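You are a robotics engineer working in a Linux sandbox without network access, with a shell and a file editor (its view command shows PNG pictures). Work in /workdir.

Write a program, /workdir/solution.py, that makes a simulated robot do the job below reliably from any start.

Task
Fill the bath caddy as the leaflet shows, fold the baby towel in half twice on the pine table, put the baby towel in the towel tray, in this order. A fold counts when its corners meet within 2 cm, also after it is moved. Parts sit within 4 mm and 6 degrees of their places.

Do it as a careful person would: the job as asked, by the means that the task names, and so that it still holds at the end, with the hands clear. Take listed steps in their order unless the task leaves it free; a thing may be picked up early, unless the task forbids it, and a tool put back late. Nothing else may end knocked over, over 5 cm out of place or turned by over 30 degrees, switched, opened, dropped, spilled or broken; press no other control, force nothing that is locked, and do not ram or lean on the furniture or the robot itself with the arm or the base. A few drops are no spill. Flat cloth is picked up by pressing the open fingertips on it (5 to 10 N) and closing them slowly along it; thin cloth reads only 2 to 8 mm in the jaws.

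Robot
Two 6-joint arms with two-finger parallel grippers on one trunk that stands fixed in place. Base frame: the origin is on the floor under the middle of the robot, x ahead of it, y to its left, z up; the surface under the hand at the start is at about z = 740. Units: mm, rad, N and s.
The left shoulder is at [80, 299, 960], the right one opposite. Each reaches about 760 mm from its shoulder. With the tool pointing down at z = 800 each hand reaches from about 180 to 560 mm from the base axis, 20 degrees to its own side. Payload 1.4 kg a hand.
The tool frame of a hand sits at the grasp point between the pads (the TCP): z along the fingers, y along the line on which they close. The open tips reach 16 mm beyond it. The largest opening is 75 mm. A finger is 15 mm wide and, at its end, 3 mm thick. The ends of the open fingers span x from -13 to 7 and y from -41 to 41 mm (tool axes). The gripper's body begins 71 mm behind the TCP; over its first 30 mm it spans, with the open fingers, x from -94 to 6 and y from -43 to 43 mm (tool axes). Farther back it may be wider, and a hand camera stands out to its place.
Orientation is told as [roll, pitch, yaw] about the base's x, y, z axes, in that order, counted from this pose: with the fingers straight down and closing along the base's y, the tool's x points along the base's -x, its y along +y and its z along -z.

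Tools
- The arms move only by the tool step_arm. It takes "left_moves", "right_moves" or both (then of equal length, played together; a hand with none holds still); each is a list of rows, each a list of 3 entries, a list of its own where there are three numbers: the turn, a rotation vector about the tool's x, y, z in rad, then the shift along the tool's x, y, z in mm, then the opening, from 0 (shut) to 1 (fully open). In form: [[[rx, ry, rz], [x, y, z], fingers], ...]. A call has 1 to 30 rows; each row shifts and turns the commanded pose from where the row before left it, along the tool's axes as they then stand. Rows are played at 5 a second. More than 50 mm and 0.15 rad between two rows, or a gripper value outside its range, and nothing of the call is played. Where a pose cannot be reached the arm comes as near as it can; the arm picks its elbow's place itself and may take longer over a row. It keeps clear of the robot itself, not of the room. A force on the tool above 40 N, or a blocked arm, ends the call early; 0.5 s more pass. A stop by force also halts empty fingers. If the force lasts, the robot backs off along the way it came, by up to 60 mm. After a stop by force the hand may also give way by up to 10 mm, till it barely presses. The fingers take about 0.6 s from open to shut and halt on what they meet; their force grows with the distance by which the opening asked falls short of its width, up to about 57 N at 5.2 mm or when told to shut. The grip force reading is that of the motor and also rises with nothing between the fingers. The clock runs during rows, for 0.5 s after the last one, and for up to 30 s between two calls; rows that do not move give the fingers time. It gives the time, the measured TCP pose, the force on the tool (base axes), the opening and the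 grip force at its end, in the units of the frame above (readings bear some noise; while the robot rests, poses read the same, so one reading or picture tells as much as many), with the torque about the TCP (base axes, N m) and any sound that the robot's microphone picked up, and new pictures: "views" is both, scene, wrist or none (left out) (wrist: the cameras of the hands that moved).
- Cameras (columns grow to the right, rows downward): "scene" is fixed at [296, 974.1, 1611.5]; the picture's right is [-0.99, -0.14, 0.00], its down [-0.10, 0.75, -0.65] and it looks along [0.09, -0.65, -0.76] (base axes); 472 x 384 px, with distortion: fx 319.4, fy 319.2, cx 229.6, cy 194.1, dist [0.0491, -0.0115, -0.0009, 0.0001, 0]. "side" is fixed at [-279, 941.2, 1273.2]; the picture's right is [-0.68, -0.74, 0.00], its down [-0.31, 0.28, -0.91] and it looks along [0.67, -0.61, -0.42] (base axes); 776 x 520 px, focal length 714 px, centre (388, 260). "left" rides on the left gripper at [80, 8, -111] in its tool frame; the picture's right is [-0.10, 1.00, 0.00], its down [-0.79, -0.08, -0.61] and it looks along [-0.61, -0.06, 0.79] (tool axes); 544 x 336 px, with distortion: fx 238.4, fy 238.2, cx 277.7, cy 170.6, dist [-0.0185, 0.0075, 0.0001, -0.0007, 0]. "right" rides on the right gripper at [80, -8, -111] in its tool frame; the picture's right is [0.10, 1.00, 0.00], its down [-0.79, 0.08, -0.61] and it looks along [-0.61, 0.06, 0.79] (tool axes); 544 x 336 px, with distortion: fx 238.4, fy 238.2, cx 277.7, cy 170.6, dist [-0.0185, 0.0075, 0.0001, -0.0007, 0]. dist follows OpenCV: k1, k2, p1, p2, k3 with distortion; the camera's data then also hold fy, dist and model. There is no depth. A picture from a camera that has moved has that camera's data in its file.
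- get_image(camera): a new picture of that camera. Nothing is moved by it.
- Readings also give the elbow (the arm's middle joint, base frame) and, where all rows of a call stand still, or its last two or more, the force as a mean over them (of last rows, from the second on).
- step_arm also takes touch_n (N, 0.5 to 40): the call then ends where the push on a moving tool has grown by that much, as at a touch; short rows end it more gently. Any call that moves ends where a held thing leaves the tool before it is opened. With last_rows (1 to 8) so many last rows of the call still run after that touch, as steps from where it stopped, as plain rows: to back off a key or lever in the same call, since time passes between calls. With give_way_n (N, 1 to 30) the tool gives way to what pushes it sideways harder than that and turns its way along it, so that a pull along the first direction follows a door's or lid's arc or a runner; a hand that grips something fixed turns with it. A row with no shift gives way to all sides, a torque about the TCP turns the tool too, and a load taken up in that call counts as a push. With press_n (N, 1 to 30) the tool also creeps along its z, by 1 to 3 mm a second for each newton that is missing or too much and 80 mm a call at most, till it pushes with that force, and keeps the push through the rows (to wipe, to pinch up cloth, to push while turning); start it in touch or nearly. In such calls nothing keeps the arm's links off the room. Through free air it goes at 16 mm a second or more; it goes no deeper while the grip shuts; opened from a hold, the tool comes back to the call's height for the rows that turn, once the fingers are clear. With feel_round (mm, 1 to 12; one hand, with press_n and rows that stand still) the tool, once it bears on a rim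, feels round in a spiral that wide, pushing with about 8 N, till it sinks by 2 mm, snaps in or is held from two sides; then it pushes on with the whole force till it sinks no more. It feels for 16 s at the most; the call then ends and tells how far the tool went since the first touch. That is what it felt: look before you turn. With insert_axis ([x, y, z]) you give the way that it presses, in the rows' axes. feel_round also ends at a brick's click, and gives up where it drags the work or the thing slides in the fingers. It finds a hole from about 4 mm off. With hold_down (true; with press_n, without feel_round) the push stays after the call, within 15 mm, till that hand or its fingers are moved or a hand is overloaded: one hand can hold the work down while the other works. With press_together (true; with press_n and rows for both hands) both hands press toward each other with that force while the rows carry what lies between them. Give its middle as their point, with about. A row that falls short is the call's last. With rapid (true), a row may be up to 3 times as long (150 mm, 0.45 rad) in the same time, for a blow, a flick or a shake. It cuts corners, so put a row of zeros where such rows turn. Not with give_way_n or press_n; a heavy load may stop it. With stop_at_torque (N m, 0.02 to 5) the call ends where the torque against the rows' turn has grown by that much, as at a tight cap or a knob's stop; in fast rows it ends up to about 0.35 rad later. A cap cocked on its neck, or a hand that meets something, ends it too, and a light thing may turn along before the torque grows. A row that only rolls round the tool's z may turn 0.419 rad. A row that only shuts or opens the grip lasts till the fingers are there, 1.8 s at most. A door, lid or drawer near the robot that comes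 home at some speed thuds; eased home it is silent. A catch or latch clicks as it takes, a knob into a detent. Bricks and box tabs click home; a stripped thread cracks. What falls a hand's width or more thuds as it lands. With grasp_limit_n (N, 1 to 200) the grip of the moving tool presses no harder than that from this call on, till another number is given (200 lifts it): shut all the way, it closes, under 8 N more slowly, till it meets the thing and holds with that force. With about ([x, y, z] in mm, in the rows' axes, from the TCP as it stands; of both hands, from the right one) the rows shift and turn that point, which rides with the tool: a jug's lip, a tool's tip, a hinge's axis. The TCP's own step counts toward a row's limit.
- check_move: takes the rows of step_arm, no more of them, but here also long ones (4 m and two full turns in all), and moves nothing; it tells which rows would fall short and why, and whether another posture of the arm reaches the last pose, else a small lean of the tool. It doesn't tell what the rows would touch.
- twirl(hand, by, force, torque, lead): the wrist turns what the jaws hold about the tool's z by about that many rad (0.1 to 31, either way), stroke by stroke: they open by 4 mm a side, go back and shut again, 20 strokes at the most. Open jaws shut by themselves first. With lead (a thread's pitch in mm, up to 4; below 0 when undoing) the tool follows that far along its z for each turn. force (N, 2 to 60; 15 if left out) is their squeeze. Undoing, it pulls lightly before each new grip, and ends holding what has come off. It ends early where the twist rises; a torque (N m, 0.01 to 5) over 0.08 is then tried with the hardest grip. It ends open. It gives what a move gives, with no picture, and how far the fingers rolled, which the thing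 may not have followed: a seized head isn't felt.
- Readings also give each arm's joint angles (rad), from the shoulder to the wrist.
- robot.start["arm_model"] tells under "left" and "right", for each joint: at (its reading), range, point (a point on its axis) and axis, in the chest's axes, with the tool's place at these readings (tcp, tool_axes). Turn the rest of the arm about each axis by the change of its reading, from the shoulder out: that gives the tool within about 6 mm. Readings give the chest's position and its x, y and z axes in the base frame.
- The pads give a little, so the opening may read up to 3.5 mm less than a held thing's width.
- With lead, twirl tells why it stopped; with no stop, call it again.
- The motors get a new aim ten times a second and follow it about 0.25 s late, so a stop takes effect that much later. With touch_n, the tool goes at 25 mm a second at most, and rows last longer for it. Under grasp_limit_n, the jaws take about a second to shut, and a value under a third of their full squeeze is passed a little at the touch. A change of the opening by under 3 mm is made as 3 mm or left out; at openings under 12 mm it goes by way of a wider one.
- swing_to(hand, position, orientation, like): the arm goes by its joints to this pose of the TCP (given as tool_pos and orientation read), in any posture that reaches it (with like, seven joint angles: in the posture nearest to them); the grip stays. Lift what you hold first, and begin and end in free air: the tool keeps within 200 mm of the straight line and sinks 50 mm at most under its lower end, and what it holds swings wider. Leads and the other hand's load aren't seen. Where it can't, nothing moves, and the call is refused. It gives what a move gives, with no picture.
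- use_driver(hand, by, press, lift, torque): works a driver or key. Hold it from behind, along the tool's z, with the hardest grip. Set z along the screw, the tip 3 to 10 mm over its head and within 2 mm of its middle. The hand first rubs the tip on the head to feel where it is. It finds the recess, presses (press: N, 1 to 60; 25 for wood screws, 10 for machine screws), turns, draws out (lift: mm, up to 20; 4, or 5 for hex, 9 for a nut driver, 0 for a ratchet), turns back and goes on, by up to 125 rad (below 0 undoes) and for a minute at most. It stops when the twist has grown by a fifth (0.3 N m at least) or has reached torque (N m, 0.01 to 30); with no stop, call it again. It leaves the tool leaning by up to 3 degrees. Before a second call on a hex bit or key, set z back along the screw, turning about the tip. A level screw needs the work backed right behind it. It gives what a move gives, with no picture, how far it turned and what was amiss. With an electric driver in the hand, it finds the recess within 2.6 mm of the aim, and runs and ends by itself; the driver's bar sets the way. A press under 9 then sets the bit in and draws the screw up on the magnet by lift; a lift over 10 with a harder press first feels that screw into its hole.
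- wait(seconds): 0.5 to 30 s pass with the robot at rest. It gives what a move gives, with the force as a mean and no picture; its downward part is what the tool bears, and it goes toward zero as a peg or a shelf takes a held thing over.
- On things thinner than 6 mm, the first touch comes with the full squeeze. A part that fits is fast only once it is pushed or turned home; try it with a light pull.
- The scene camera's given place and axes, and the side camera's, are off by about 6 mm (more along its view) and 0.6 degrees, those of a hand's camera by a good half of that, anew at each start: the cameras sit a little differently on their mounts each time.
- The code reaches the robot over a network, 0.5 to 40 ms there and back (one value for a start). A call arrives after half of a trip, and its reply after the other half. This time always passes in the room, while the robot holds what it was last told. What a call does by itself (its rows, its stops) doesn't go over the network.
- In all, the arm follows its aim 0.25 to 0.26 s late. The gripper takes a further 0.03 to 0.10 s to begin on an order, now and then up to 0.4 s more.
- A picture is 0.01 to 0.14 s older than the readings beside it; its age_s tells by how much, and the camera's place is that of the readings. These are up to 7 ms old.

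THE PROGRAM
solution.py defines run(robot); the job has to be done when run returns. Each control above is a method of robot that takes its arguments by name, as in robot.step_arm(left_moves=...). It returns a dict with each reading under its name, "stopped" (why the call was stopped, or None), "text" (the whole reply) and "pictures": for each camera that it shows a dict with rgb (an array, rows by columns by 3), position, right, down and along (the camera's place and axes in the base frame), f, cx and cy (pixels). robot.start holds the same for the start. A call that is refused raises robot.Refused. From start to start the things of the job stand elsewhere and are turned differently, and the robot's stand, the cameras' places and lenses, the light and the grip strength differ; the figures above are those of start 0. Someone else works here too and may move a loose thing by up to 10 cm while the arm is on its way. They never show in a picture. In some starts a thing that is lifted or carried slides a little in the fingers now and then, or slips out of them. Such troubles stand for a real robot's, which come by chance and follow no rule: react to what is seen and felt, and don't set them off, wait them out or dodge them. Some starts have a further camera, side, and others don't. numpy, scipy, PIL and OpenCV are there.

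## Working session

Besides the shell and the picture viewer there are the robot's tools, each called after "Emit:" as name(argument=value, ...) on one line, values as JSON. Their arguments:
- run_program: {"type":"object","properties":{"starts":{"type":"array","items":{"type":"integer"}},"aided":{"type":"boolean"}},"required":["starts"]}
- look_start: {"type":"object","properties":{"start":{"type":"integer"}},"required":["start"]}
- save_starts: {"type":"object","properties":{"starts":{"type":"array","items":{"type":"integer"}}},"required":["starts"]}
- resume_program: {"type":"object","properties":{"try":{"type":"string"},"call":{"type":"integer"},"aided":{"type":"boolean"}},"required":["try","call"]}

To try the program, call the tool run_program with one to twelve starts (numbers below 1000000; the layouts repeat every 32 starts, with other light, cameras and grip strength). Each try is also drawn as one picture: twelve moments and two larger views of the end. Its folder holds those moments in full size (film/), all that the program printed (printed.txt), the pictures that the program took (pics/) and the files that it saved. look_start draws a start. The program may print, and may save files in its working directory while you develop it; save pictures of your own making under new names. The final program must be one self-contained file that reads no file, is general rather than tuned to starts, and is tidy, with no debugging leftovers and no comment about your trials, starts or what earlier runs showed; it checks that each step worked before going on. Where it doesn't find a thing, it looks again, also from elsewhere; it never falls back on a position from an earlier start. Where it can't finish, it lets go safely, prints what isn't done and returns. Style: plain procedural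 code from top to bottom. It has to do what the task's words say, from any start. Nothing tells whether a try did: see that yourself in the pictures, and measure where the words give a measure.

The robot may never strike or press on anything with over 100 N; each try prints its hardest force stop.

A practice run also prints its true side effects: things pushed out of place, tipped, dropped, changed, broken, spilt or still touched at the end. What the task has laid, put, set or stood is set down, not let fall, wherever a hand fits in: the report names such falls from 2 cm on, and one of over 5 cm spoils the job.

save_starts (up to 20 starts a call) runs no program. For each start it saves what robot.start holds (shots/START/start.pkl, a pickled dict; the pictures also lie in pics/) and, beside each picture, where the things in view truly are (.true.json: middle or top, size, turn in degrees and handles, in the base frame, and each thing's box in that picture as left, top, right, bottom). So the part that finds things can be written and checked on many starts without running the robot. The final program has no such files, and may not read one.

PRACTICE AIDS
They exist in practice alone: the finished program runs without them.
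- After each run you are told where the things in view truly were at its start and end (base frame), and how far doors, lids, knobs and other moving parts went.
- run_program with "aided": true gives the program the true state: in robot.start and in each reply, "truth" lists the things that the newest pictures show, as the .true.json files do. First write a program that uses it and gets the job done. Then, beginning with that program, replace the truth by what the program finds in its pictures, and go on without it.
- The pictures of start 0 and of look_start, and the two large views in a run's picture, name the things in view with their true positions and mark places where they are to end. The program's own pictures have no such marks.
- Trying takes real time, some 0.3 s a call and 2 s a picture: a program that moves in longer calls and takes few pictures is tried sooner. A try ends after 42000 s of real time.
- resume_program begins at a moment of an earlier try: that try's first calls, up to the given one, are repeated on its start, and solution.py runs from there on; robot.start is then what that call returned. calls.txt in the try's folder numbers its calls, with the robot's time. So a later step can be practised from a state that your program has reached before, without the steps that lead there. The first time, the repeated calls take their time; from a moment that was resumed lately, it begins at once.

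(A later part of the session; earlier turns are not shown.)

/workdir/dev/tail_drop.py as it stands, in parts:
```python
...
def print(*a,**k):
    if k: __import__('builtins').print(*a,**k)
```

Emit:
run_program(starts=[1024,1025,1026,1027,1028,1029,1030,1031,1032,1033,1034,1035])

```text
start 1024: the program ran to its end; ended at 1381 s after 849 calls; force stops 0; side effects: none; picture: runs/133_start1024/film.png
truly, at the start (base frame, mm): bath caddy middle [535.0, 350.0, 760.0], turned -96.0 degrees; bath foam bottle middle [329.0, 742.0, 802.0], turned -82.0 degrees; shampoo bottle middle [398.0, 497.0, 799.0], turned 45.0 degrees; body milk bottle middle [586.0, 595.0, 794.0], turned -105.0 degrees; massage oil bottle middle [407.0, 654.0, 789.0], turned -15.0 degrees; caddy divider middle [275.0, 595.0, 769.0], turned -67.0 degrees; caddy divider middle [296.0, 547.0, 769.0], turned -67.0 degrees; baby soap middle [467.0, 604.0, 752.0], turned -3.0 degrees; cream jar middle [325.0, 388.0, 763.0], turned 55.0 degrees; little duck middle [311.0, 294.0, 764.0], turned -144.0 degrees; baby hairbrush middle [286.0, 206.0, 805.0], turned -85.0 degrees; bath thermometer middle [348.0, 215.0, 797.0], turned -85.0 degrees; baby towel middle [433.0, 47.0, 745.0], its own corners [[263.0, 175.0, 743.0], [266.0, -84.0, 743.0], [602.0, -59.0, 743.0], [602.0, 167.0, 743.0]], 95% lying open; pine table top [595.0, 200.0, 740.0], turned -90.0 degrees; towel tray top [487.0, -239.0, 744.0], turned -77.0 degrees; slotted block middle [286.0, 571.0, 750.0], turned -67.0 degrees
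truly, at the end (base frame, mm): bath caddy middle [535.0, 350.0, 760.0], turned -96.0 degrees; bath foam bottle middle [587.0, 448.0, 808.0], turned -132.0 degrees; shampoo bottle middle [581.0, 391.0, 805.0], turned 78.0 degrees; body milk bottle middle [574.0, 334.0, 800.0], turned -116.0 degrees; massage oil bottle middle [568.0, 280.0, 795.0], turned -23.0 degrees; caddy divider middle [512.0, 408.0, 769.0], turned -96.0 degrees; caddy divider middle [505.0, 333.0, 769.0], turned -96.0 degrees; baby soap middle [517.0, 444.0, 758.0], turned 84.0 degrees; cream jar middle [509.0, 370.0, 769.0], turned 124.0 degrees; little duck middle [501.0, 295.0, 770.0], turned -96.0 degrees; baby hairbrush middle [489.0, 236.0, 806.0], turned -96.0 degrees; bath thermometer middle [559.0, 231.0, 798.0], turned -74.0 degrees; baby towel middle [475.0, -226.0, 756.0], its own corners [[522.0, -142.0, 754.0], [523.0, -141.0, 760.0], [526.0, -148.0, 765.0], [529.0, -141.0, 747.0]], 27% lying open; pine table top [595.0, 200.0, 740.0], turned -90.0 degrees; towel tray top [487.0, -239.0, 744.0], turned -77.0 degrees; brush block middle [319.0, 211.0, 756.0], turned -84.0 degrees
The caddy is filled, and the towel lies folded in the tray. Not done: nothing.

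start 1025: the program ran to its end; ended at 1436 s after 872 calls; force stops 0; side effects: none; picture: runs/133_start1025/film.png
truly, at the start (base frame, mm): bath caddy middle [515.0, 324.0, 760.0], turned -81.0 degrees; bath foam bottle middle [493.0, 675.0, 802.0], turned 38.0 degrees; shampoo bottle middle [398.0, 644.0, 799.0], turned 143.0 degrees; body milk bottle middle [370.0, 428.0, 794.0], turned -31.0 degrees; massage oil bottle middle [635.0, 515.0, 789.0], turned -174.0 degrees; caddy divider middle [264.0, 499.0, 769.0], turned -57.0 degrees; caddy divider middle [292.0, 456.0, 769.0], turned -57.0 degrees; baby soap middle [316.0, 587.0, 752.0], turned 131.0 degrees; cream jar middle [560.0, 583.0, 763.0], turned -170.0 degrees; little duck middle [320.0, 318.0, 764.0], turned 78.0 degrees; baby hairbrush middle [310.0, 212.0, 805.0], turned -81.0 degrees; bath thermometer middle [371.0, 225.0, 797.0], turned -81.0 degrees; baby towel middle [442.0, 63.0, 745.0], its own corners [[269.0, 186.0, 743.0], [280.0, -73.0, 743.0], [615.0, -36.0, 743.0], [604.0, 191.0, 743.0]], 96% lying open; pine table top [595.0, 200.0, 740.0], turned -90.0 degrees; towel tray top [474.0, -237.0, 744.0], turned -87.0 degrees; slotted block middle [278.0, 478.0, 750.0], turned -57.0 degrees
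truly, at the end (base frame, mm): bath caddy middle [515.0, 324.0, 760.0], turned -81.0 degrees; bath foam bottle middle [539.0, 432.0, 808.0], turned 26.0 degrees; shampoo bottle middle [548.0, 376.0, 805.0], turned 161.0 degrees; body milk bottle middle [557.0, 320.0, 800.0], turned 20.0 degrees; massage oil bottle middle [565.0, 264.0, 795.0], turned -156.0 degrees; caddy divider middle [489.0, 298.0, 769.0], turned -81.0 degrees; caddy divider middle [477.0, 373.0, 769.0], turned -81.0 degrees; baby soap middle [472.0, 413.0, 758.0], turned 100.0 degrees; cream jar middle [485.0, 336.0, 769.0], turned 97.0 degrees; little duck middle [496.0, 261.0, 770.0], turned -79.0 degrees; baby hairbrush middle [500.0, 200.0, 806.0], turned -81.0 degrees; bath thermometer middle [571.0, 215.0, 798.0], turned -56.0 degrees; baby towel middle [465.0, -223.0, 755.0], its own corners [[526.0, -146.0, 756.0], [526.0, -145.0, 762.0], [534.0, -159.0, 765.0], [530.0, -147.0, 747.0]], 27% lying open; pine table top [595.0, 200.0, 740.0], turned -90.0 degrees; towel tray top [474.0, -237.0, 744.0], turned -87.0 degrees; slotted block middle [278.0, 477.0, 750.0], turned -57.0 degrees
The caddy is filled, and the towel lies folded in the tray. Not done: nothing.

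start 1026: the program ran to its end; ended at 1310 s after 824 calls; force stops 0; side effects: none; picture: runs/133_start1026/film.png
truly, at the start (base frame, mm): bath caddy middle [464.0, 318.0, 760.0], turned -92.0 degrees; bath foam bottle middle [516.0, 555.0, 802.0], turned -66.0 degrees; shampoo bottle middle [469.0, 700.0, 799.0], turned 146.0 degrees; body milk bottle middle [608.0, 455.0, 794.0], turned -162.0 degrees; massage oil bottle middle [320.0, 694.0, 789.0], turned 178.0 degrees; caddy divider middle [361.0, 597.0, 769.0], turned -87.0 degrees; caddy divider middle [364.0, 545.0, 769.0], turned -87.0 degrees; baby soap middle [285.0, 625.0, 752.0], turned -90.0 degrees; cream jar middle [309.0, 470.0, 763.0], turned -91.0 degrees; little duck middle [300.0, 370.0, 764.0], turned 152.0 degrees; baby hairbrush middle [275.0, 222.0, 805.0], turned -104.0 degrees; bath thermometer middle [336.0, 210.0, 797.0], turned -104.0 degrees; baby towel middle [433.0, 31.0, 745.0], its own corners [[263.0, 159.0, 743.0], [266.0, -101.0, 743.0], [602.0, -75.0, 743.0], [602.0, 152.0, 743.0]], 94% lying open; pine table top [595.0, 200.0, 740.0], turned -90.0 degrees; towel tray top [483.0, -239.0, 744.0], turned -100.0 degrees; brush block middle [306.0, 217.0, 756.0], turned -104.0 degrees
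truly, at the end (base frame, mm): bath caddy middle [464.0, 318.0, 760.0], turned -92.0 degrees; bath foam bottle middle [508.0, 417.0, 808.0], turned -89.0 degrees; shampoo bottle middle [506.0, 362.0, 805.0], turned 156.0 degrees; body milk bottle middle [503.0, 306.0, 800.0], turned -109.0 degrees; massage oil bottle middle [502.0, 249.0, 795.0], turned 76.0 degrees; caddy divider middle [437.0, 374.0, 769.0], turned -92.0 degrees; caddy divider middle [434.0, 298.0, 769.0], turned -92.0 degrees; baby soap middle [438.0, 410.0, 758.0], turned -91.0 degrees; cream jar middle [436.0, 338.0, 769.0], turned -35.0 degrees; little duck middle [433.0, 262.0, 770.0], turned -92.0 degrees; baby hairbrush middle [424.0, 201.0, 806.0], turned -91.0 degrees; bath thermometer middle [497.0, 200.0, 798.0], turned -77.0 degrees; baby towel middle [475.0, -248.0, 755.0], its own corners [[555.0, -189.0, 755.0], [558.0, -188.0, 761.0], [555.0, -201.0, 766.0], [558.0, -195.0, 747.0]], 26% lying open; pine table top [595.0, 200.0, 740.0], turned -90.0 degrees; towel tray top [478.0, -264.0, 744.0], turned -100.0 degrees; brush block middle [313.0, 215.0, 756.0], turned -103.0 degrees
The caddy is filled, and the towel lies folded in the tray. Not done: nothing.

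start 1027: the program ran to its end; ended at 1248 s after 784 calls; force stops 0; side effects: none; picture: runs/133_start1027/film.png
truly, at the start (base frame, mm): bath caddy middle [525.0, 221.0, 760.0], turned -88.0 degrees; bath foam bottle middle [228.0, 512.0, 802.0], turned 176.0 degrees; shampoo bottle middle [561.0, 429.0, 799.0], turned -72.0 degrees; body milk bottle middle [395.0, 593.0, 794.0], turned 116.0 degrees; massage oil bottle middle [314.0, 379.0, 789.0], turned 35.0 degrees; caddy divider middle [341.0, 504.0, 769.0], turned -97.0 degrees; caddy divider middle [335.0, 453.0, 769.0], turned -97.0 degrees; baby soap middle [361.0, 318.0, 752.0], turned -180.0 degrees; cream jar middle [604.0, 506.0, 763.0], turned 50.0 degrees; little duck middle [446.0, 480.0, 764.0], turned 122.0 degrees; baby hairbrush middle [338.0, 252.0, 805.0], turned -92.0 degrees; bath thermometer middle [400.0, 252.0, 797.0], turned -92.0 degrees; baby towel middle [435.0, -43.0, 745.0], its own corners [[257.0, 74.0, 743.0], [277.0, -184.0, 743.0], [610.0, -137.0, 743.0], [596.0, 87.0, 746.0]], 96% lying open; pine table top [595.0, 100.0, 740.0], turned -90.0 degrees; towel tray top [447.0, -371.0, 744.0], turned -53.0 degrees; slotted block middle [338.0, 479.0, 750.0], turned -97.0 degrees
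truly, at the end (base frame, mm): bath caddy middle [525.0, 221.0, 760.0], turned -88.0 degrees; bath foam bottle middle [562.0, 323.0, 808.0], turned 81.0 degrees; shampoo bottle middle [564.0, 267.0, 805.0], turned -44.0 degrees; body milk bottle middle [564.0, 211.0, 800.0], turned 119.0 degrees; massage oil bottle middle [568.0, 154.0, 795.0], turned -27.0 degrees; caddy divider middle [497.0, 199.0, 769.0], turned -88.0 degrees; caddy divider middle [494.0, 274.0, 769.0], turned -88.0 degrees; baby soap middle [494.0, 314.0, 758.0], turned -88.0 degrees; cream jar middle [496.0, 235.0, 769.0], turned -24.0 degrees; little duck middle [498.0, 162.0, 770.0], turned -90.0 degrees; baby hairbrush middle [493.0, 101.0, 806.0], turned -87.0 degrees; bath thermometer middle [566.0, 105.0, 798.0], turned -73.0 degrees; baby towel middle [431.0, -363.0, 756.0], its own corners [[439.0, -268.0, 755.0], [443.0, -263.0, 761.0], [450.0, -269.0, 765.0], [445.0, -266.0, 747.0]], 27% lying open; pine table top [595.0, 100.0, 740.0], turned -90.0 degrees; towel tray top [447.0, -371.0, 744.0], turned -53.0 degrees; brush block middle [372.0, 252.0, 756.0], turned -90.0 degrees
The caddy is filled, and the towel lies folded in the tray. Not done: nothing.

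start 1028: the program ran to its end; ended at 1451 s after 892 calls; force stops 0; side effects: none; picture: runs/133_start1028/film.png
truly, at the start (base frame, mm): bath caddy middle [539.0, 335.0, 760.0], turned -95.0 degrees; bath foam bottle middle [460.0, 696.0, 802.0], turned -129.0 degrees; shampoo bottle middle [263.0, 418.0, 799.0], turned -34.0 degrees; body milk bottle middle [398.0, 594.0, 794.0], turned -154.0 degrees; massage oil bottle middle [353.0, 758.0, 789.0], turned 15.0 degrees; caddy divider middle [390.0, 489.0, 769.0], turned -122.0 degrees; caddy divider middle [362.0, 444.0, 769.0], turned -122.0 degrees; baby soap middle [248.0, 296.0, 752.0], turned -93.0 degrees; cream jar middle [630.0, 552.0, 763.0], turned -100.0 degrees; little duck middle [358.0, 310.0, 764.0], turned -79.0 degrees; baby hairbrush middle [251.0, 207.0, 805.0], turned -80.0 degrees; bath thermometer middle [311.0, 221.0, 797.0], turned -80.0 degrees; baby towel middle [388.0, 58.0, 745.0], its own corners [[225.0, 191.0, 748.0], [216.0, -66.0, 743.0], [552.0, -55.0, 743.0], [561.0, 172.0, 743.0]], 95% lying open; pine table top [595.0, 200.0, 740.0], turned -90.0 degrees; towel tray top [491.0, -267.0, 744.0], turned -57.0 degrees; slotted block middle [376.0, 467.0, 750.0], turned -122.0 degrees
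truly, at the end (base frame, mm): bath caddy middle [539.0, 335.0, 760.0], turned -95.0 degrees; bath foam bottle middle [589.0, 432.0, 808.0], turned -163.0 degrees; shampoo bottle middle [584.0, 376.0, 805.0], turned -68.0 degrees; body milk bottle middle [579.0, 320.0, 800.0], turned -146.0 degrees; massage oil bottle middle [574.0, 264.0, 795.0], turned 4.0 degrees; caddy divider middle [516.0, 392.0, 769.0], turned -95.0 degrees; caddy divider middle [507.0, 316.0, 769.0], turned -95.0 degrees; baby soap middle [520.0, 431.0, 758.0], turned -95.0 degrees; cream jar middle [513.0, 356.0, 769.0], turned -58.0 degrees; little duck middle [505.0, 279.0, 770.0], turned -96.0 degrees; baby hairbrush middle [495.0, 220.0, 806.0], turned -96.0 degrees; bath thermometer middle [568.0, 218.0, 798.0], turned -43.0 degrees; baby towel middle [481.0, -255.0, 756.0], its own corners [[499.0, -158.0, 753.0], [500.0, -156.0, 759.0], [510.0, -166.0, 769.0], [503.0, -157.0, 747.0]], 27% lying open; pine table top [595.0, 200.0, 740.0], turned -90.0 degrees; towel tray top [491.0, -267.0, 744.0], turned -57.0 degrees; brush block middle [285.0, 206.0, 756.0], turned -72.0 degrees
The caddy is filled, and the towel lies folded in the tray. Not done: nothing.

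start 1029: the program ran to its end; ended at 1277 s after 804 calls; force stops 0; side effects: none; picture: runs/133_start1029/film.png
truly, at the start (base frame, mm): bath caddy middle [469.0, 328.0, 760.0], turned -89.0 degrees; bath foam bottle middle [634.0, 426.0, 802.0], turned -35.0 degrees; shampoo bottle middle [381.0, 678.0, 799.0], turned -38.0 degrees; body milk bottle middle [454.0, 510.0, 794.0], turned 0.0 degrees; massage oil bottle middle [525.0, 513.0, 789.0], turned 46.0 degrees; caddy divider middle [292.0, 632.0, 769.0], turned -107.0 degrees; caddy divider middle [277.0, 582.0, 769.0], turned -107.0 degrees; baby soap middle [284.0, 479.0, 752.0], turned -9.0 degrees; cream jar middle [466.0, 585.0, 763.0], turned -153.0 degrees; little duck middle [333.0, 367.0, 764.0], turned 167.0 degrees; baby hairbrush middle [235.0, 258.0, 805.0], turned -96.0 degrees; bath thermometer middle [297.0, 254.0, 797.0], turned -96.0 degrees; baby towel middle [458.0, 71.0, 745.0], its own corners [[289.0, 198.0, 743.0], [292.0, -60.0, 743.0], [628.0, -32.0, 743.0], [623.0, 194.0, 743.0]], 95% lying open; pine table top [595.0, 200.0, 740.0], turned -90.0 degrees; towel tray top [469.0, -257.0, 744.0], turned -80.0 degrees; brush block middle [266.0, 258.0, 756.0], turned -96.0 degrees
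truly, at the end (base frame, mm): bath caddy middle [469.0, 327.0, 760.0], turned -89.0 degrees; bath foam bottle middle [508.0, 429.0, 808.0], turned -43.0 degrees; shampoo bottle middle [510.0, 372.0, 805.0], turned -142.0 degrees; body milk bottle middle [509.0, 316.0, 800.0], turned -84.0 degrees; massage oil bottle middle [511.0, 261.0, 795.0], turned 88.0 degrees; caddy divider middle [440.0, 305.0, 769.0], turned -89.0 degrees; caddy divider middle [438.0, 382.0, 769.0], turned -89.0 degrees; baby soap middle [439.0, 418.0, 758.0], turned 92.0 degrees; cream jar middle [439.0, 344.0, 769.0], turned -124.0 degrees; little duck middle [442.0, 269.0, 770.0], turned -89.0 degrees; baby hairbrush middle [437.0, 207.0, 806.0], turned -89.0 degrees; bath thermometer middle [509.0, 212.0, 798.0], turned -77.0 degrees; baby towel middle [463.0, -241.0, 756.0], its own corners [[516.0, -160.0, 754.0], [522.0, -158.0, 760.0], [527.0, -171.0, 765.0], [521.0, -162.0, 747.0]], 27% lying open; pine table top [595.0, 200.0, 740.0], turned -90.0 degrees; towel tray top [469.0, -257.0, 744.0], turned -80.0 degrees; brush block middle [276.0, 256.0, 756.0], turned -96.0 degrees
The caddy is filled, and the towel lies folded in the tray. Not done: nothing.

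start 1030: the program ran to its end; ended at 1291 s after 811 calls; force stops 0; side effects: none; picture: runs/133_start1030/film.png
truly, at the start (base frame, mm): bath caddy middle [474.0, 358.0, 760.0], turned 83.0 degrees; bath foam bottle middle [594.0, 589.0, 802.0], turned 166.0 degrees; shampoo bottle middle [546.0, 655.0, 799.0], turned 29.0 degrees; body milk bottle middle [494.0, 732.0, 794.0], turned -86.0 degrees; massage oil bottle middle [499.0, 593.0, 789.0], turned 119.0 degrees; caddy divider middle [320.0, 660.0, 769.0], turned -79.0 degrees; caddy divider middle [329.0, 609.0, 769.0], turned -79.0 degrees; baby soap middle [233.0, 658.0, 752.0], turned -117.0 degrees; cream jar middle [298.0, 346.0, 763.0], turned 42.0 degrees; little duck middle [308.0, 445.0, 764.0], turned -141.0 degrees; baby hairbrush middle [270.0, 245.0, 805.0], turned -118.0 degrees; bath thermometer middle [326.0, 218.0, 797.0], turned -118.0 degrees; baby towel middle [410.0, 50.0, 745.0], its own corners [[241.0, 178.0, 743.0], [243.0, -81.0, 743.0], [579.0, -56.0, 743.0], [579.0, 169.0, 743.0]], 97% lying open; pine table top [595.0, 200.0, 740.0], turned -90.0 degrees; towel tray top [469.0, -255.0, 744.0], turned -92.0 degrees; brush block middle [298.0, 232.0, 756.0], turned -118.0 degrees
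truly, at the end (base frame, mm): bath caddy middle [474.0, 358.0, 760.0], turned 83.0 degrees; bath foam bottle middle [423.0, 262.0, 808.0], turned 136.0 degrees; shampoo bottle middle [429.0, 319.0, 805.0], turned -53.0 degrees; body milk bottle middle [434.0, 373.0, 800.0], turned -178.0 degrees; massage oil bottle middle [443.0, 430.0, 795.0], turned 163.0 degrees; caddy divider middle [506.0, 375.0, 769.0], turned -96.0 degrees; caddy divider middle [497.0, 300.0, 769.0], turned -96.0 degrees; baby soap middle [491.0, 261.0, 758.0], turned 83.0 degrees; cream jar middle [501.0, 339.0, 769.0], turned 113.0 degrees; little duck middle [509.0, 416.0, 770.0], turned 81.0 degrees; baby hairbrush middle [522.0, 471.0, 806.0], turned 83.0 degrees; bath thermometer middle [451.0, 478.0, 798.0], turned -36.0 degrees; baby towel middle [464.0, -242.0, 756.0], its own corners [[525.0, -170.0, 753.0], [530.0, -169.0, 760.0], [530.0, -178.0, 775.0], [532.0, -171.0, 747.0]], 27% lying open; pine table top [595.0, 200.0, 740.0], turned -90.0 degrees; towel tray top [469.0, -255.0, 744.0], turned -92.0 degrees; brush block middle [304.0, 229.0, 756.0], turned -118.0 degrees
The caddy is filled, and the towel lies folded in the tray. Not done: nothing.

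start 1031: the program ran to its end; ended at 1258 s after 801 calls; force stops 0; side effects: none; picture: runs/133_start1031/film.png
truly, at the start (base frame, mm): bath caddy middle [459.0, 408.0, 760.0], turned -90.0 degrees; bath foam bottle middle [514.0, 700.0, 802.0], turned -79.0 degrees; shampoo bottle middle [585.0, 541.0, 799.0], turned -164.0 degrees; body milk bottle middle [582.0, 612.0, 794.0], turned 33.0 degrees; massage oil bottle middle [290.0, 719.0, 789.0], turned -95.0 degrees; caddy divider middle [387.0, 637.0, 769.0], turned -109.0 degrees; caddy divider middle [370.0, 588.0, 769.0], turned -109.0 degrees; baby soap middle [393.0, 764.0, 752.0], turned -64.0 degrees; cream jar middle [303.0, 440.0, 763.0], turned 54.0 degrees; little duck middle [489.0, 610.0, 764.0], turned -173.0 degrees; baby hairbrush middle [277.0, 333.0, 805.0], turned -70.0 degrees; bath thermometer middle [334.0, 358.0, 797.0], turned -70.0 degrees; baby towel middle [455.0, 97.0, 745.0], its own corners [[292.0, 234.0, 743.0], [281.0, -25.0, 743.0], [618.0, -18.0, 743.0], [630.0, 208.0, 743.0]], 95% lying open; pine table top [595.0, 250.0, 740.0], turned -90.0 degrees; towel tray top [418.0, -204.0, 744.0], turned -110.0 degrees; towel tray middle [418.0, -204.0, 754.0], turned -110.0 degrees
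truly, at the end (base frame, mm): bath caddy middle [459.0, 408.0, 760.0], turned -90.0 degrees; bath foam bottle middle [500.0, 509.0, 808.0], turned -78.0 degrees; shampoo bottle middle [500.0, 453.0, 805.0], turned -131.0 degrees; body milk bottle middle [499.0, 396.0, 800.0], turned 29.0 degrees; massage oil bottle middle [500.0, 341.0, 795.0], turned 157.0 degrees; caddy divider middle [429.0, 463.0, 769.0], turned -90.0 degrees; caddy divider middle [430.0, 387.0, 769.0], turned -90.0 degrees; baby soap middle [429.0, 499.0, 758.0], turned -89.0 degrees; cream jar middle [429.0, 423.0, 769.0], turned 114.0 degrees; little duck middle [429.0, 351.0, 770.0], turned -88.0 degrees; baby hairbrush middle [423.0, 290.0, 806.0], turned -91.0 degrees; bath thermometer middle [497.0, 291.0, 798.0], turned -114.0 degrees; baby towel middle [421.0, -186.0, 756.0], its own corners [[504.0, -142.0, 754.0], [515.0, -146.0, 760.0], [519.0, -161.0, 763.0], [511.0, -146.0, 747.0]], 28% lying open; pine table top [595.0, 250.0, 740.0], turned -90.0 degrees; towel tray top [418.0, -204.0, 744.0], turned -110.0 degrees; brush block middle [313.0, 349.0, 756.0], turned -69.0 degrees
The caddy is filled, and the towel lies folded in the tray. Not done: nothing.

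start 1032: the program ran to its end; ended at 1534 s after 948 calls; force stops 0; side effects: none; picture: runs/133_start1032/film.png
truly, at the start (base frame, mm): bath caddy middle [609.0, 425.0, 760.0], turned -110.0 degrees; bath foam bottle middle [429.0, 813.0, 802.0], turned -140.0 degrees; shampoo bottle middle [636.0, 680.0, 799.0], turned -35.0 degrees; body milk bottle middle [454.0, 548.0, 794.0], turned 171.0 degrees; massage oil bottle middle [529.0, 692.0, 789.0], turned -123.0 degrees; caddy divider middle [377.0, 646.0, 769.0], turned -93.0 degrees; caddy divider middle [374.0, 594.0, 769.0], turned -93.0 degrees; baby soap middle [436.0, 396.0, 752.0], turned -131.0 degrees; cream jar middle [512.0, 810.0, 763.0], turned 98.0 degrees; little duck middle [370.0, 494.0, 764.0], turned 167.0 degrees; baby hairbrush middle [387.0, 281.0, 805.0], turned -73.0 degrees; bath thermometer middle [446.0, 302.0, 797.0], turned -73.0 degrees; baby towel middle [490.0, 90.0, 745.0], its own corners [[313.0, 207.0, 743.0], [332.0, -51.0, 743.0], [665.0, -5.0, 743.0], [651.0, 220.0, 743.0]], 96% lying open; pine table top [695.0, 250.0, 740.0], turned -90.0 degrees; towel tray top [477.0, -176.0, 744.0], turned -101.0 degrees; slotted block middle [376.0, 620.0, 750.0], turned -93.0 degrees
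truly, at the end (base frame, mm): bath caddy middle [608.0, 425.0, 760.0], turned -110.0 degrees; bath foam bottle middle [680.0, 506.0, 808.0], turned 165.0 degrees; shampoo bottle middle [660.0, 453.0, 805.0], turned -89.0 degrees; body milk bottle middle [643.0, 401.0, 800.0], turned 118.0 degrees; massage oil bottle middle [624.0, 348.0, 795.0], turned -168.0 degrees; caddy divider middle [573.0, 414.0, 769.0], turned -110.0 degrees; caddy divider middle [598.0, 486.0, 769.0], turned -110.0 degrees; baby soap middle [608.0, 522.0, 758.0], turned -111.0 degrees; cream jar middle [588.0, 450.0, 769.0], turned 58.0 degrees; little duck middle [560.0, 378.0, 770.0], turned -112.0 degrees; baby hairbrush middle [534.0, 324.0, 806.0], turned -110.0 degrees; bath thermometer middle [605.0, 301.0, 798.0], turned -78.0 degrees; baby towel middle [470.0, -188.0, 756.0], its own corners [[541.0, -125.0, 756.0], [539.0, -123.0, 767.0], [551.0, -135.0, 765.0], [547.0, -127.0, 747.0]], 27% lying open; pine table top [695.0, 250.0, 740.0], turned -90.0 degrees; towel tray top [473.0, -201.0, 744.0], turned -101.0 degrees; brush block middle [421.0, 293.0, 756.0], turned -72.0 degrees
The caddy is filled, and the towel lies folded in the tray. Not done: nothing.

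start 1033: the program ran to its end; ended at 1376 s after 863 calls; force stops 0; side effects: none; picture: runs/133_start1033/film.png
truly, at the start (base frame, mm): bath caddy middle [472.0, 343.0, 760.0], turned 91.0 degrees; bath foam bottle middle [541.0, 531.0, 802.0], turned 93.0 degrees; shampoo bottle middle [327.0, 718.0, 799.0], turned 21.0 degrees; body milk bottle middle [541.0, 587.0, 794.0], turned -12.0 degrees; massage oil bottle middle [227.0, 472.0, 789.0], turned -21.0 degrees; caddy divider middle [291.0, 609.0, 769.0], turned -74.0 degrees; caddy divider middle [305.0, 559.0, 769.0], turned -74.0 degrees; baby soap middle [277.0, 318.0, 752.0], turned 53.0 degrees; cream jar middle [317.0, 424.0, 763.0], turned 111.0 degrees; little duck middle [402.0, 662.0, 764.0], turned -44.0 degrees; baby hairbrush middle [291.0, 219.0, 805.0], turned -95.0 degrees; bath thermometer middle [353.0, 217.0, 797.0], turned -95.0 degrees; baby towel middle [441.0, 36.0, 745.0], its own corners [[271.0, 164.0, 743.0], [274.0, -95.0, 743.0], [610.0, -70.0, 743.0], [610.0, 156.0, 743.0]], 95% lying open; pine table top [595.0, 200.0, 740.0], turned -90.0 degrees; towel tray top [494.0, -277.0, 744.0], turned -69.0 degrees; brush block middle [323.0, 219.0, 756.0], turned -95.0 degrees
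truly, at the end (base frame, mm): bath caddy middle [472.0, 343.0, 760.0], turned 91.0 degrees; bath foam bottle middle [434.0, 241.0, 808.0], turned 21.0 degrees; shampoo bottle middle [435.0, 297.0, 805.0], turned 22.0 degrees; body milk bottle middle [432.0, 353.0, 800.0], turned -102.0 degrees; massage oil bottle middle [431.0, 409.0, 795.0], turned -33.0 degrees; caddy divider middle [504.0, 289.0, 769.0], turned -88.0 degrees; caddy divider middle [501.0, 365.0, 769.0], turned -88.0 degrees; baby soap middle [504.0, 249.0, 758.0], turned -89.0 degrees; cream jar middle [503.0, 327.0, 769.0], turned 12.0 degrees; little duck middle [500.0, 401.0, 770.0], turned 91.0 degrees; baby hairbrush middle [503.0, 463.0, 806.0], turned 92.0 degrees; bath thermometer middle [431.0, 456.0, 798.0], turned 31.0 degrees; baby towel middle [483.0, -265.0, 756.0], its own corners [[516.0, -176.0, 753.0], [523.0, -172.0, 759.0], [530.0, -181.0, 764.0], [523.0, -174.0, 747.0]], 27% lying open; pine table top [595.0, 200.0, 740.0], turned -90.0 degrees; towel tray top [494.0, -277.0, 744.0], turned -69.0 degrees; brush block middle [326.0, 217.0, 756.0], turned -93.0 degrees
The caddy is filled, and the towel lies folded in the tray. Not done: nothing.

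start 1034: the program ran to its end; ended at 1393 s after 869 calls; force stops 0; side effects: none; picture: runs/133_start1034/film.png
truly, at the start (base frame, mm): bath caddy middle [509.0, 408.0, 760.0], turned -90.0 degrees; bath foam bottle middle [640.0, 632.0, 802.0], turned 59.0 degrees; shampoo bottle middle [447.0, 669.0, 799.0], turned 23.0 degrees; body milk bottle middle [631.0, 406.0, 794.0], turned -1.0 degrees; massage oil bottle middle [287.0, 553.0, 789.0], turned -96.0 degrees; caddy divider middle [318.0, 673.0, 769.0], turned -83.0 degrees; caddy divider middle [325.0, 622.0, 769.0], turned -83.0 degrees; baby soap middle [361.0, 499.0, 752.0], turned -90.0 degrees; cream jar middle [613.0, 723.0, 763.0], turned -1.0 degrees; little duck middle [292.0, 465.0, 764.0], turned 53.0 degrees; baby hairbrush middle [305.0, 357.0, 805.0], turned -74.0 degrees; bath thermometer middle [363.0, 377.0, 797.0], turned -74.0 degrees; baby towel middle [440.0, 95.0, 745.0], its own corners [[278.0, 233.0, 743.0], [266.0, -26.0, 743.0], [602.0, -21.0, 743.0], [616.0, 205.0, 743.0]], 96% lying open; pine table top [645.0, 250.0, 740.0], turned -90.0 degrees; towel tray top [416.0, -143.0, 744.0], turned -85.0 degrees; brush block middle [334.0, 368.0, 756.0], turned -74.0 degrees
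truly, at the end (base frame, mm): bath caddy middle [509.0, 408.0, 760.0], turned -90.0 degrees; bath foam bottle middle [548.0, 508.0, 808.0], turned 57.0 degrees; shampoo bottle middle [550.0, 454.0, 805.0], turned 39.0 degrees; body milk bottle middle [548.0, 396.0, 800.0], turned 25.0 degrees; massage oil bottle middle [550.0, 340.0, 795.0], turned 122.0 degrees; caddy divider middle [479.0, 387.0, 769.0], turned -90.0 degrees; caddy divider middle [480.0, 463.0, 769.0], turned -90.0 degrees; baby soap middle [481.0, 502.0, 758.0], turned -91.0 degrees; cream jar middle [480.0, 425.0, 769.0], turned 53.0 degrees; little duck middle [480.0, 347.0, 770.0], turned -87.0 degrees; baby hairbrush middle [473.0, 289.0, 806.0], turned -90.0 degrees; bath thermometer middle [544.0, 291.0, 798.0], turned -87.0 degrees; baby towel middle [412.0, -141.0, 756.0], its own corners [[470.0, -64.0, 754.0], [472.0, -63.0, 760.0], [480.0, -71.0, 764.0], [480.0, -68.0, 747.0]], 27% lying open; pine table top [645.0, 250.0, 740.0], turned -90.0 degrees; towel tray top [417.0, -156.0, 744.0], turned -85.0 degrees; brush block middle [341.0, 370.0, 756.0], turned -74.0 degrees
The caddy is filled, and the towel lies folded in the tray. Not done: nothing.

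start 1035: the program ran to its end; ended at 1580 s after 950 calls; force stops 0; side effects: none; picture: runs/133_start1035/film.png
truly, at the start (base frame, mm): bath caddy middle [606.0, 350.0, 760.0], turned -90.0 degrees; bath foam bottle middle [449.0, 554.0, 802.0], turned 113.0 degrees; shampoo bottle middle [614.0, 670.0, 799.0], turned -124.0 degrees; body milk bottle middle [303.0, 633.0, 794.0], turned 131.0 degrees; massage oil bottle middle [478.0, 221.0, 789.0], turned -81.0 degrees; caddy divider middle [321.0, 496.0, 769.0], turned -61.0 degrees; caddy divider middle [346.0, 451.0, 769.0], turned -61.0 degrees; baby soap middle [550.0, 559.0, 752.0], turned 12.0 degrees; cream jar middle [345.0, 342.0, 763.0], turned -174.0 degrees; little duck middle [487.0, 451.0, 764.0], turned 87.0 degrees; baby hairbrush middle [330.0, 195.0, 805.0], turned -91.0 degrees; bath thermometer middle [392.0, 197.0, 797.0], turned -91.0 degrees; baby towel middle [428.0, 9.0, 745.0], its own corners [[259.0, 138.0, 743.0], [260.0, -122.0, 743.0], [596.0, -98.0, 743.0], [597.0, 128.0, 743.0]], 94% lying open; pine table top [645.0, 150.0, 740.0], turned -90.0 degrees; towel tray top [526.0, -322.0, 744.0], turned -116.0 degrees; brush block middle [361.0, 197.0, 756.0], turned -91.0 degrees
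truly, at the end (base frame, mm): bath caddy middle [606.0, 350.0, 760.0], turned -90.0 degrees; bath foam bottle middle [644.0, 450.0, 808.0], turned 57.0 degrees; shampoo bottle middle [645.0, 394.0, 805.0], turned -132.0 degrees; body milk bottle middle [647.0, 339.0, 800.0], turned 120.0 degrees; massage oil bottle middle [647.0, 283.0, 795.0], turned -70.0 degrees; caddy divider middle [576.0, 328.0, 769.0], turned -89.0 degrees; caddy divider middle [577.0, 404.0, 769.0], turned -89.0 degrees; baby soap middle [574.0, 443.0, 758.0], turned 89.0 degrees; cream jar middle [578.0, 366.0, 769.0], turned -126.0 degrees; little duck middle [578.0, 288.0, 770.0], turned -87.0 degrees; baby hairbrush middle [571.0, 230.0, 806.0], turned -90.0 degrees; bath thermometer middle [644.0, 233.0, 798.0], turned -73.0 degrees; baby towel middle [537.0, -310.0, 755.0], its own corners [[628.0, -275.0, 754.0], [629.0, -275.0, 760.0], [625.0, -286.0, 768.0], [633.0, -279.0, 747.0]], 27% lying open; pine table top [645.0, 150.0, 740.0], turned -90.0 degrees; towel tray top [526.0, -322.0, 744.0], turned -116.0 degrees; slotted block middle [334.0, 473.0, 750.0], turned -60.0 degrees
The caddy is filled, and the towel lies folded in the tray. Not done: nothing.
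```

```bash
cd /workdir; cp -r src src_133
cat > tmp/cs.py <<'E'
# cs.py RUNS: caddy error statistics
import sys,re,glob,numpy as np,collections
D=collections.defaultdict(list)
for run in sys.argv[1].split(','):
  for d in glob.glob('/workdir/runs/%s*'%run):
    for l in open(d+'/log.txt'):
        m=re.match(r'END (.*?) (True) TRUE off \[(.*?)\] yaw (\S+) tilt (\S+)',l)
        if m: D[m[1]].append([*np.array(m[3].split(),float),float(m[4]),float(m[5])])
np.set_printoptions(precision=1,suppress=True,linewidth=200)
for k,v in D.items():
    v=np.array(v);n=np.linalg.norm(v[:,:3],axis=1)
    print('%-18s'%k,len(v),'mean',v.mean(0),'sd',v.std(0),'worst',np.sort(n)[-3:],np.sort(abs(v[:,3]))[-2:],np.sort(abs(v[:,4]))[-1:])
E
cd tmp; python3 cs.py 119,130,093
```

```text
first divider      31 mean [ 0.2 -0.5  0.   0.1  0. ] sd [0.5 0.7 0.  0.3 0. ] worst [1.5 1.7 2.2] [1. 1.] [0.]
second divider     31 mean [ 0.2 -0.2  0.   0.2  0. ] sd [0.4 0.8 0.  0.4 0. ] worst [1.5 1.5 1.6] [1. 1.] [0.]
soap               31 mean [ 0.1 -0.1  0.5  0.2  0. ] sd [1.3 1.5 0.  0.6 0. ] worst [3.  4.2 4.9] [1. 2.] [0.]
cream jar          31 mean [ 0.   0.3 -0.5  0.   0. ] sd [0.9 1.1 0.  0.  0. ] worst [2.3 2.5 2.7] [0. 0.] [0.]
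duck               31 mean [ 0.6  0.1 -0.7  3.5  3.1] sd [ 1.6  1.3  1.2 17.  17. ] worst [ 2.7  3.  10.4] [ 4. 96.] [96.]
bath foam bottle   31 mean [ 0.2  0.2 -0.5  0.   0. ] sd [0.7 1.1 0.  0.  0. ] worst [2.  2.1 2.5] [0. 0.] [0.]
shampoo bottle     31 mean [0.4 0.3 0.  0.  0. ] sd [0.9 0.9 0.  0.  0. ] worst [2.1 2.1 2.5] [0. 0.] [0.]
body milk bottle   31 mean [0.  0.3 0.  0.  0. ] sd [1. 1. 0. 0. 0.] worst [2.3 2.4 2.5] [0. 0.] [0.]
massage oil bottle 31 mean [0.5 0.4 0.  0.  0. ] sd [0.9 0.9 0.  0.  0. ] worst [2.2 2.2 2.4] [0. 0.] [0.]
hairbrush          31 mean [-0.   0.3  0.  -0.1  0.1] sd [0.7 0.8 0.  0.8 0.7] worst [1.8 1.8 2.8] [2. 2.] [4.]
thermometer        31 mean [0.3 0.2 0.  0.  1.2] sd [1.3 1.2 0.  0.  1.5] worst [2.8 3.  3.3] [0. 0.] [5.]
```

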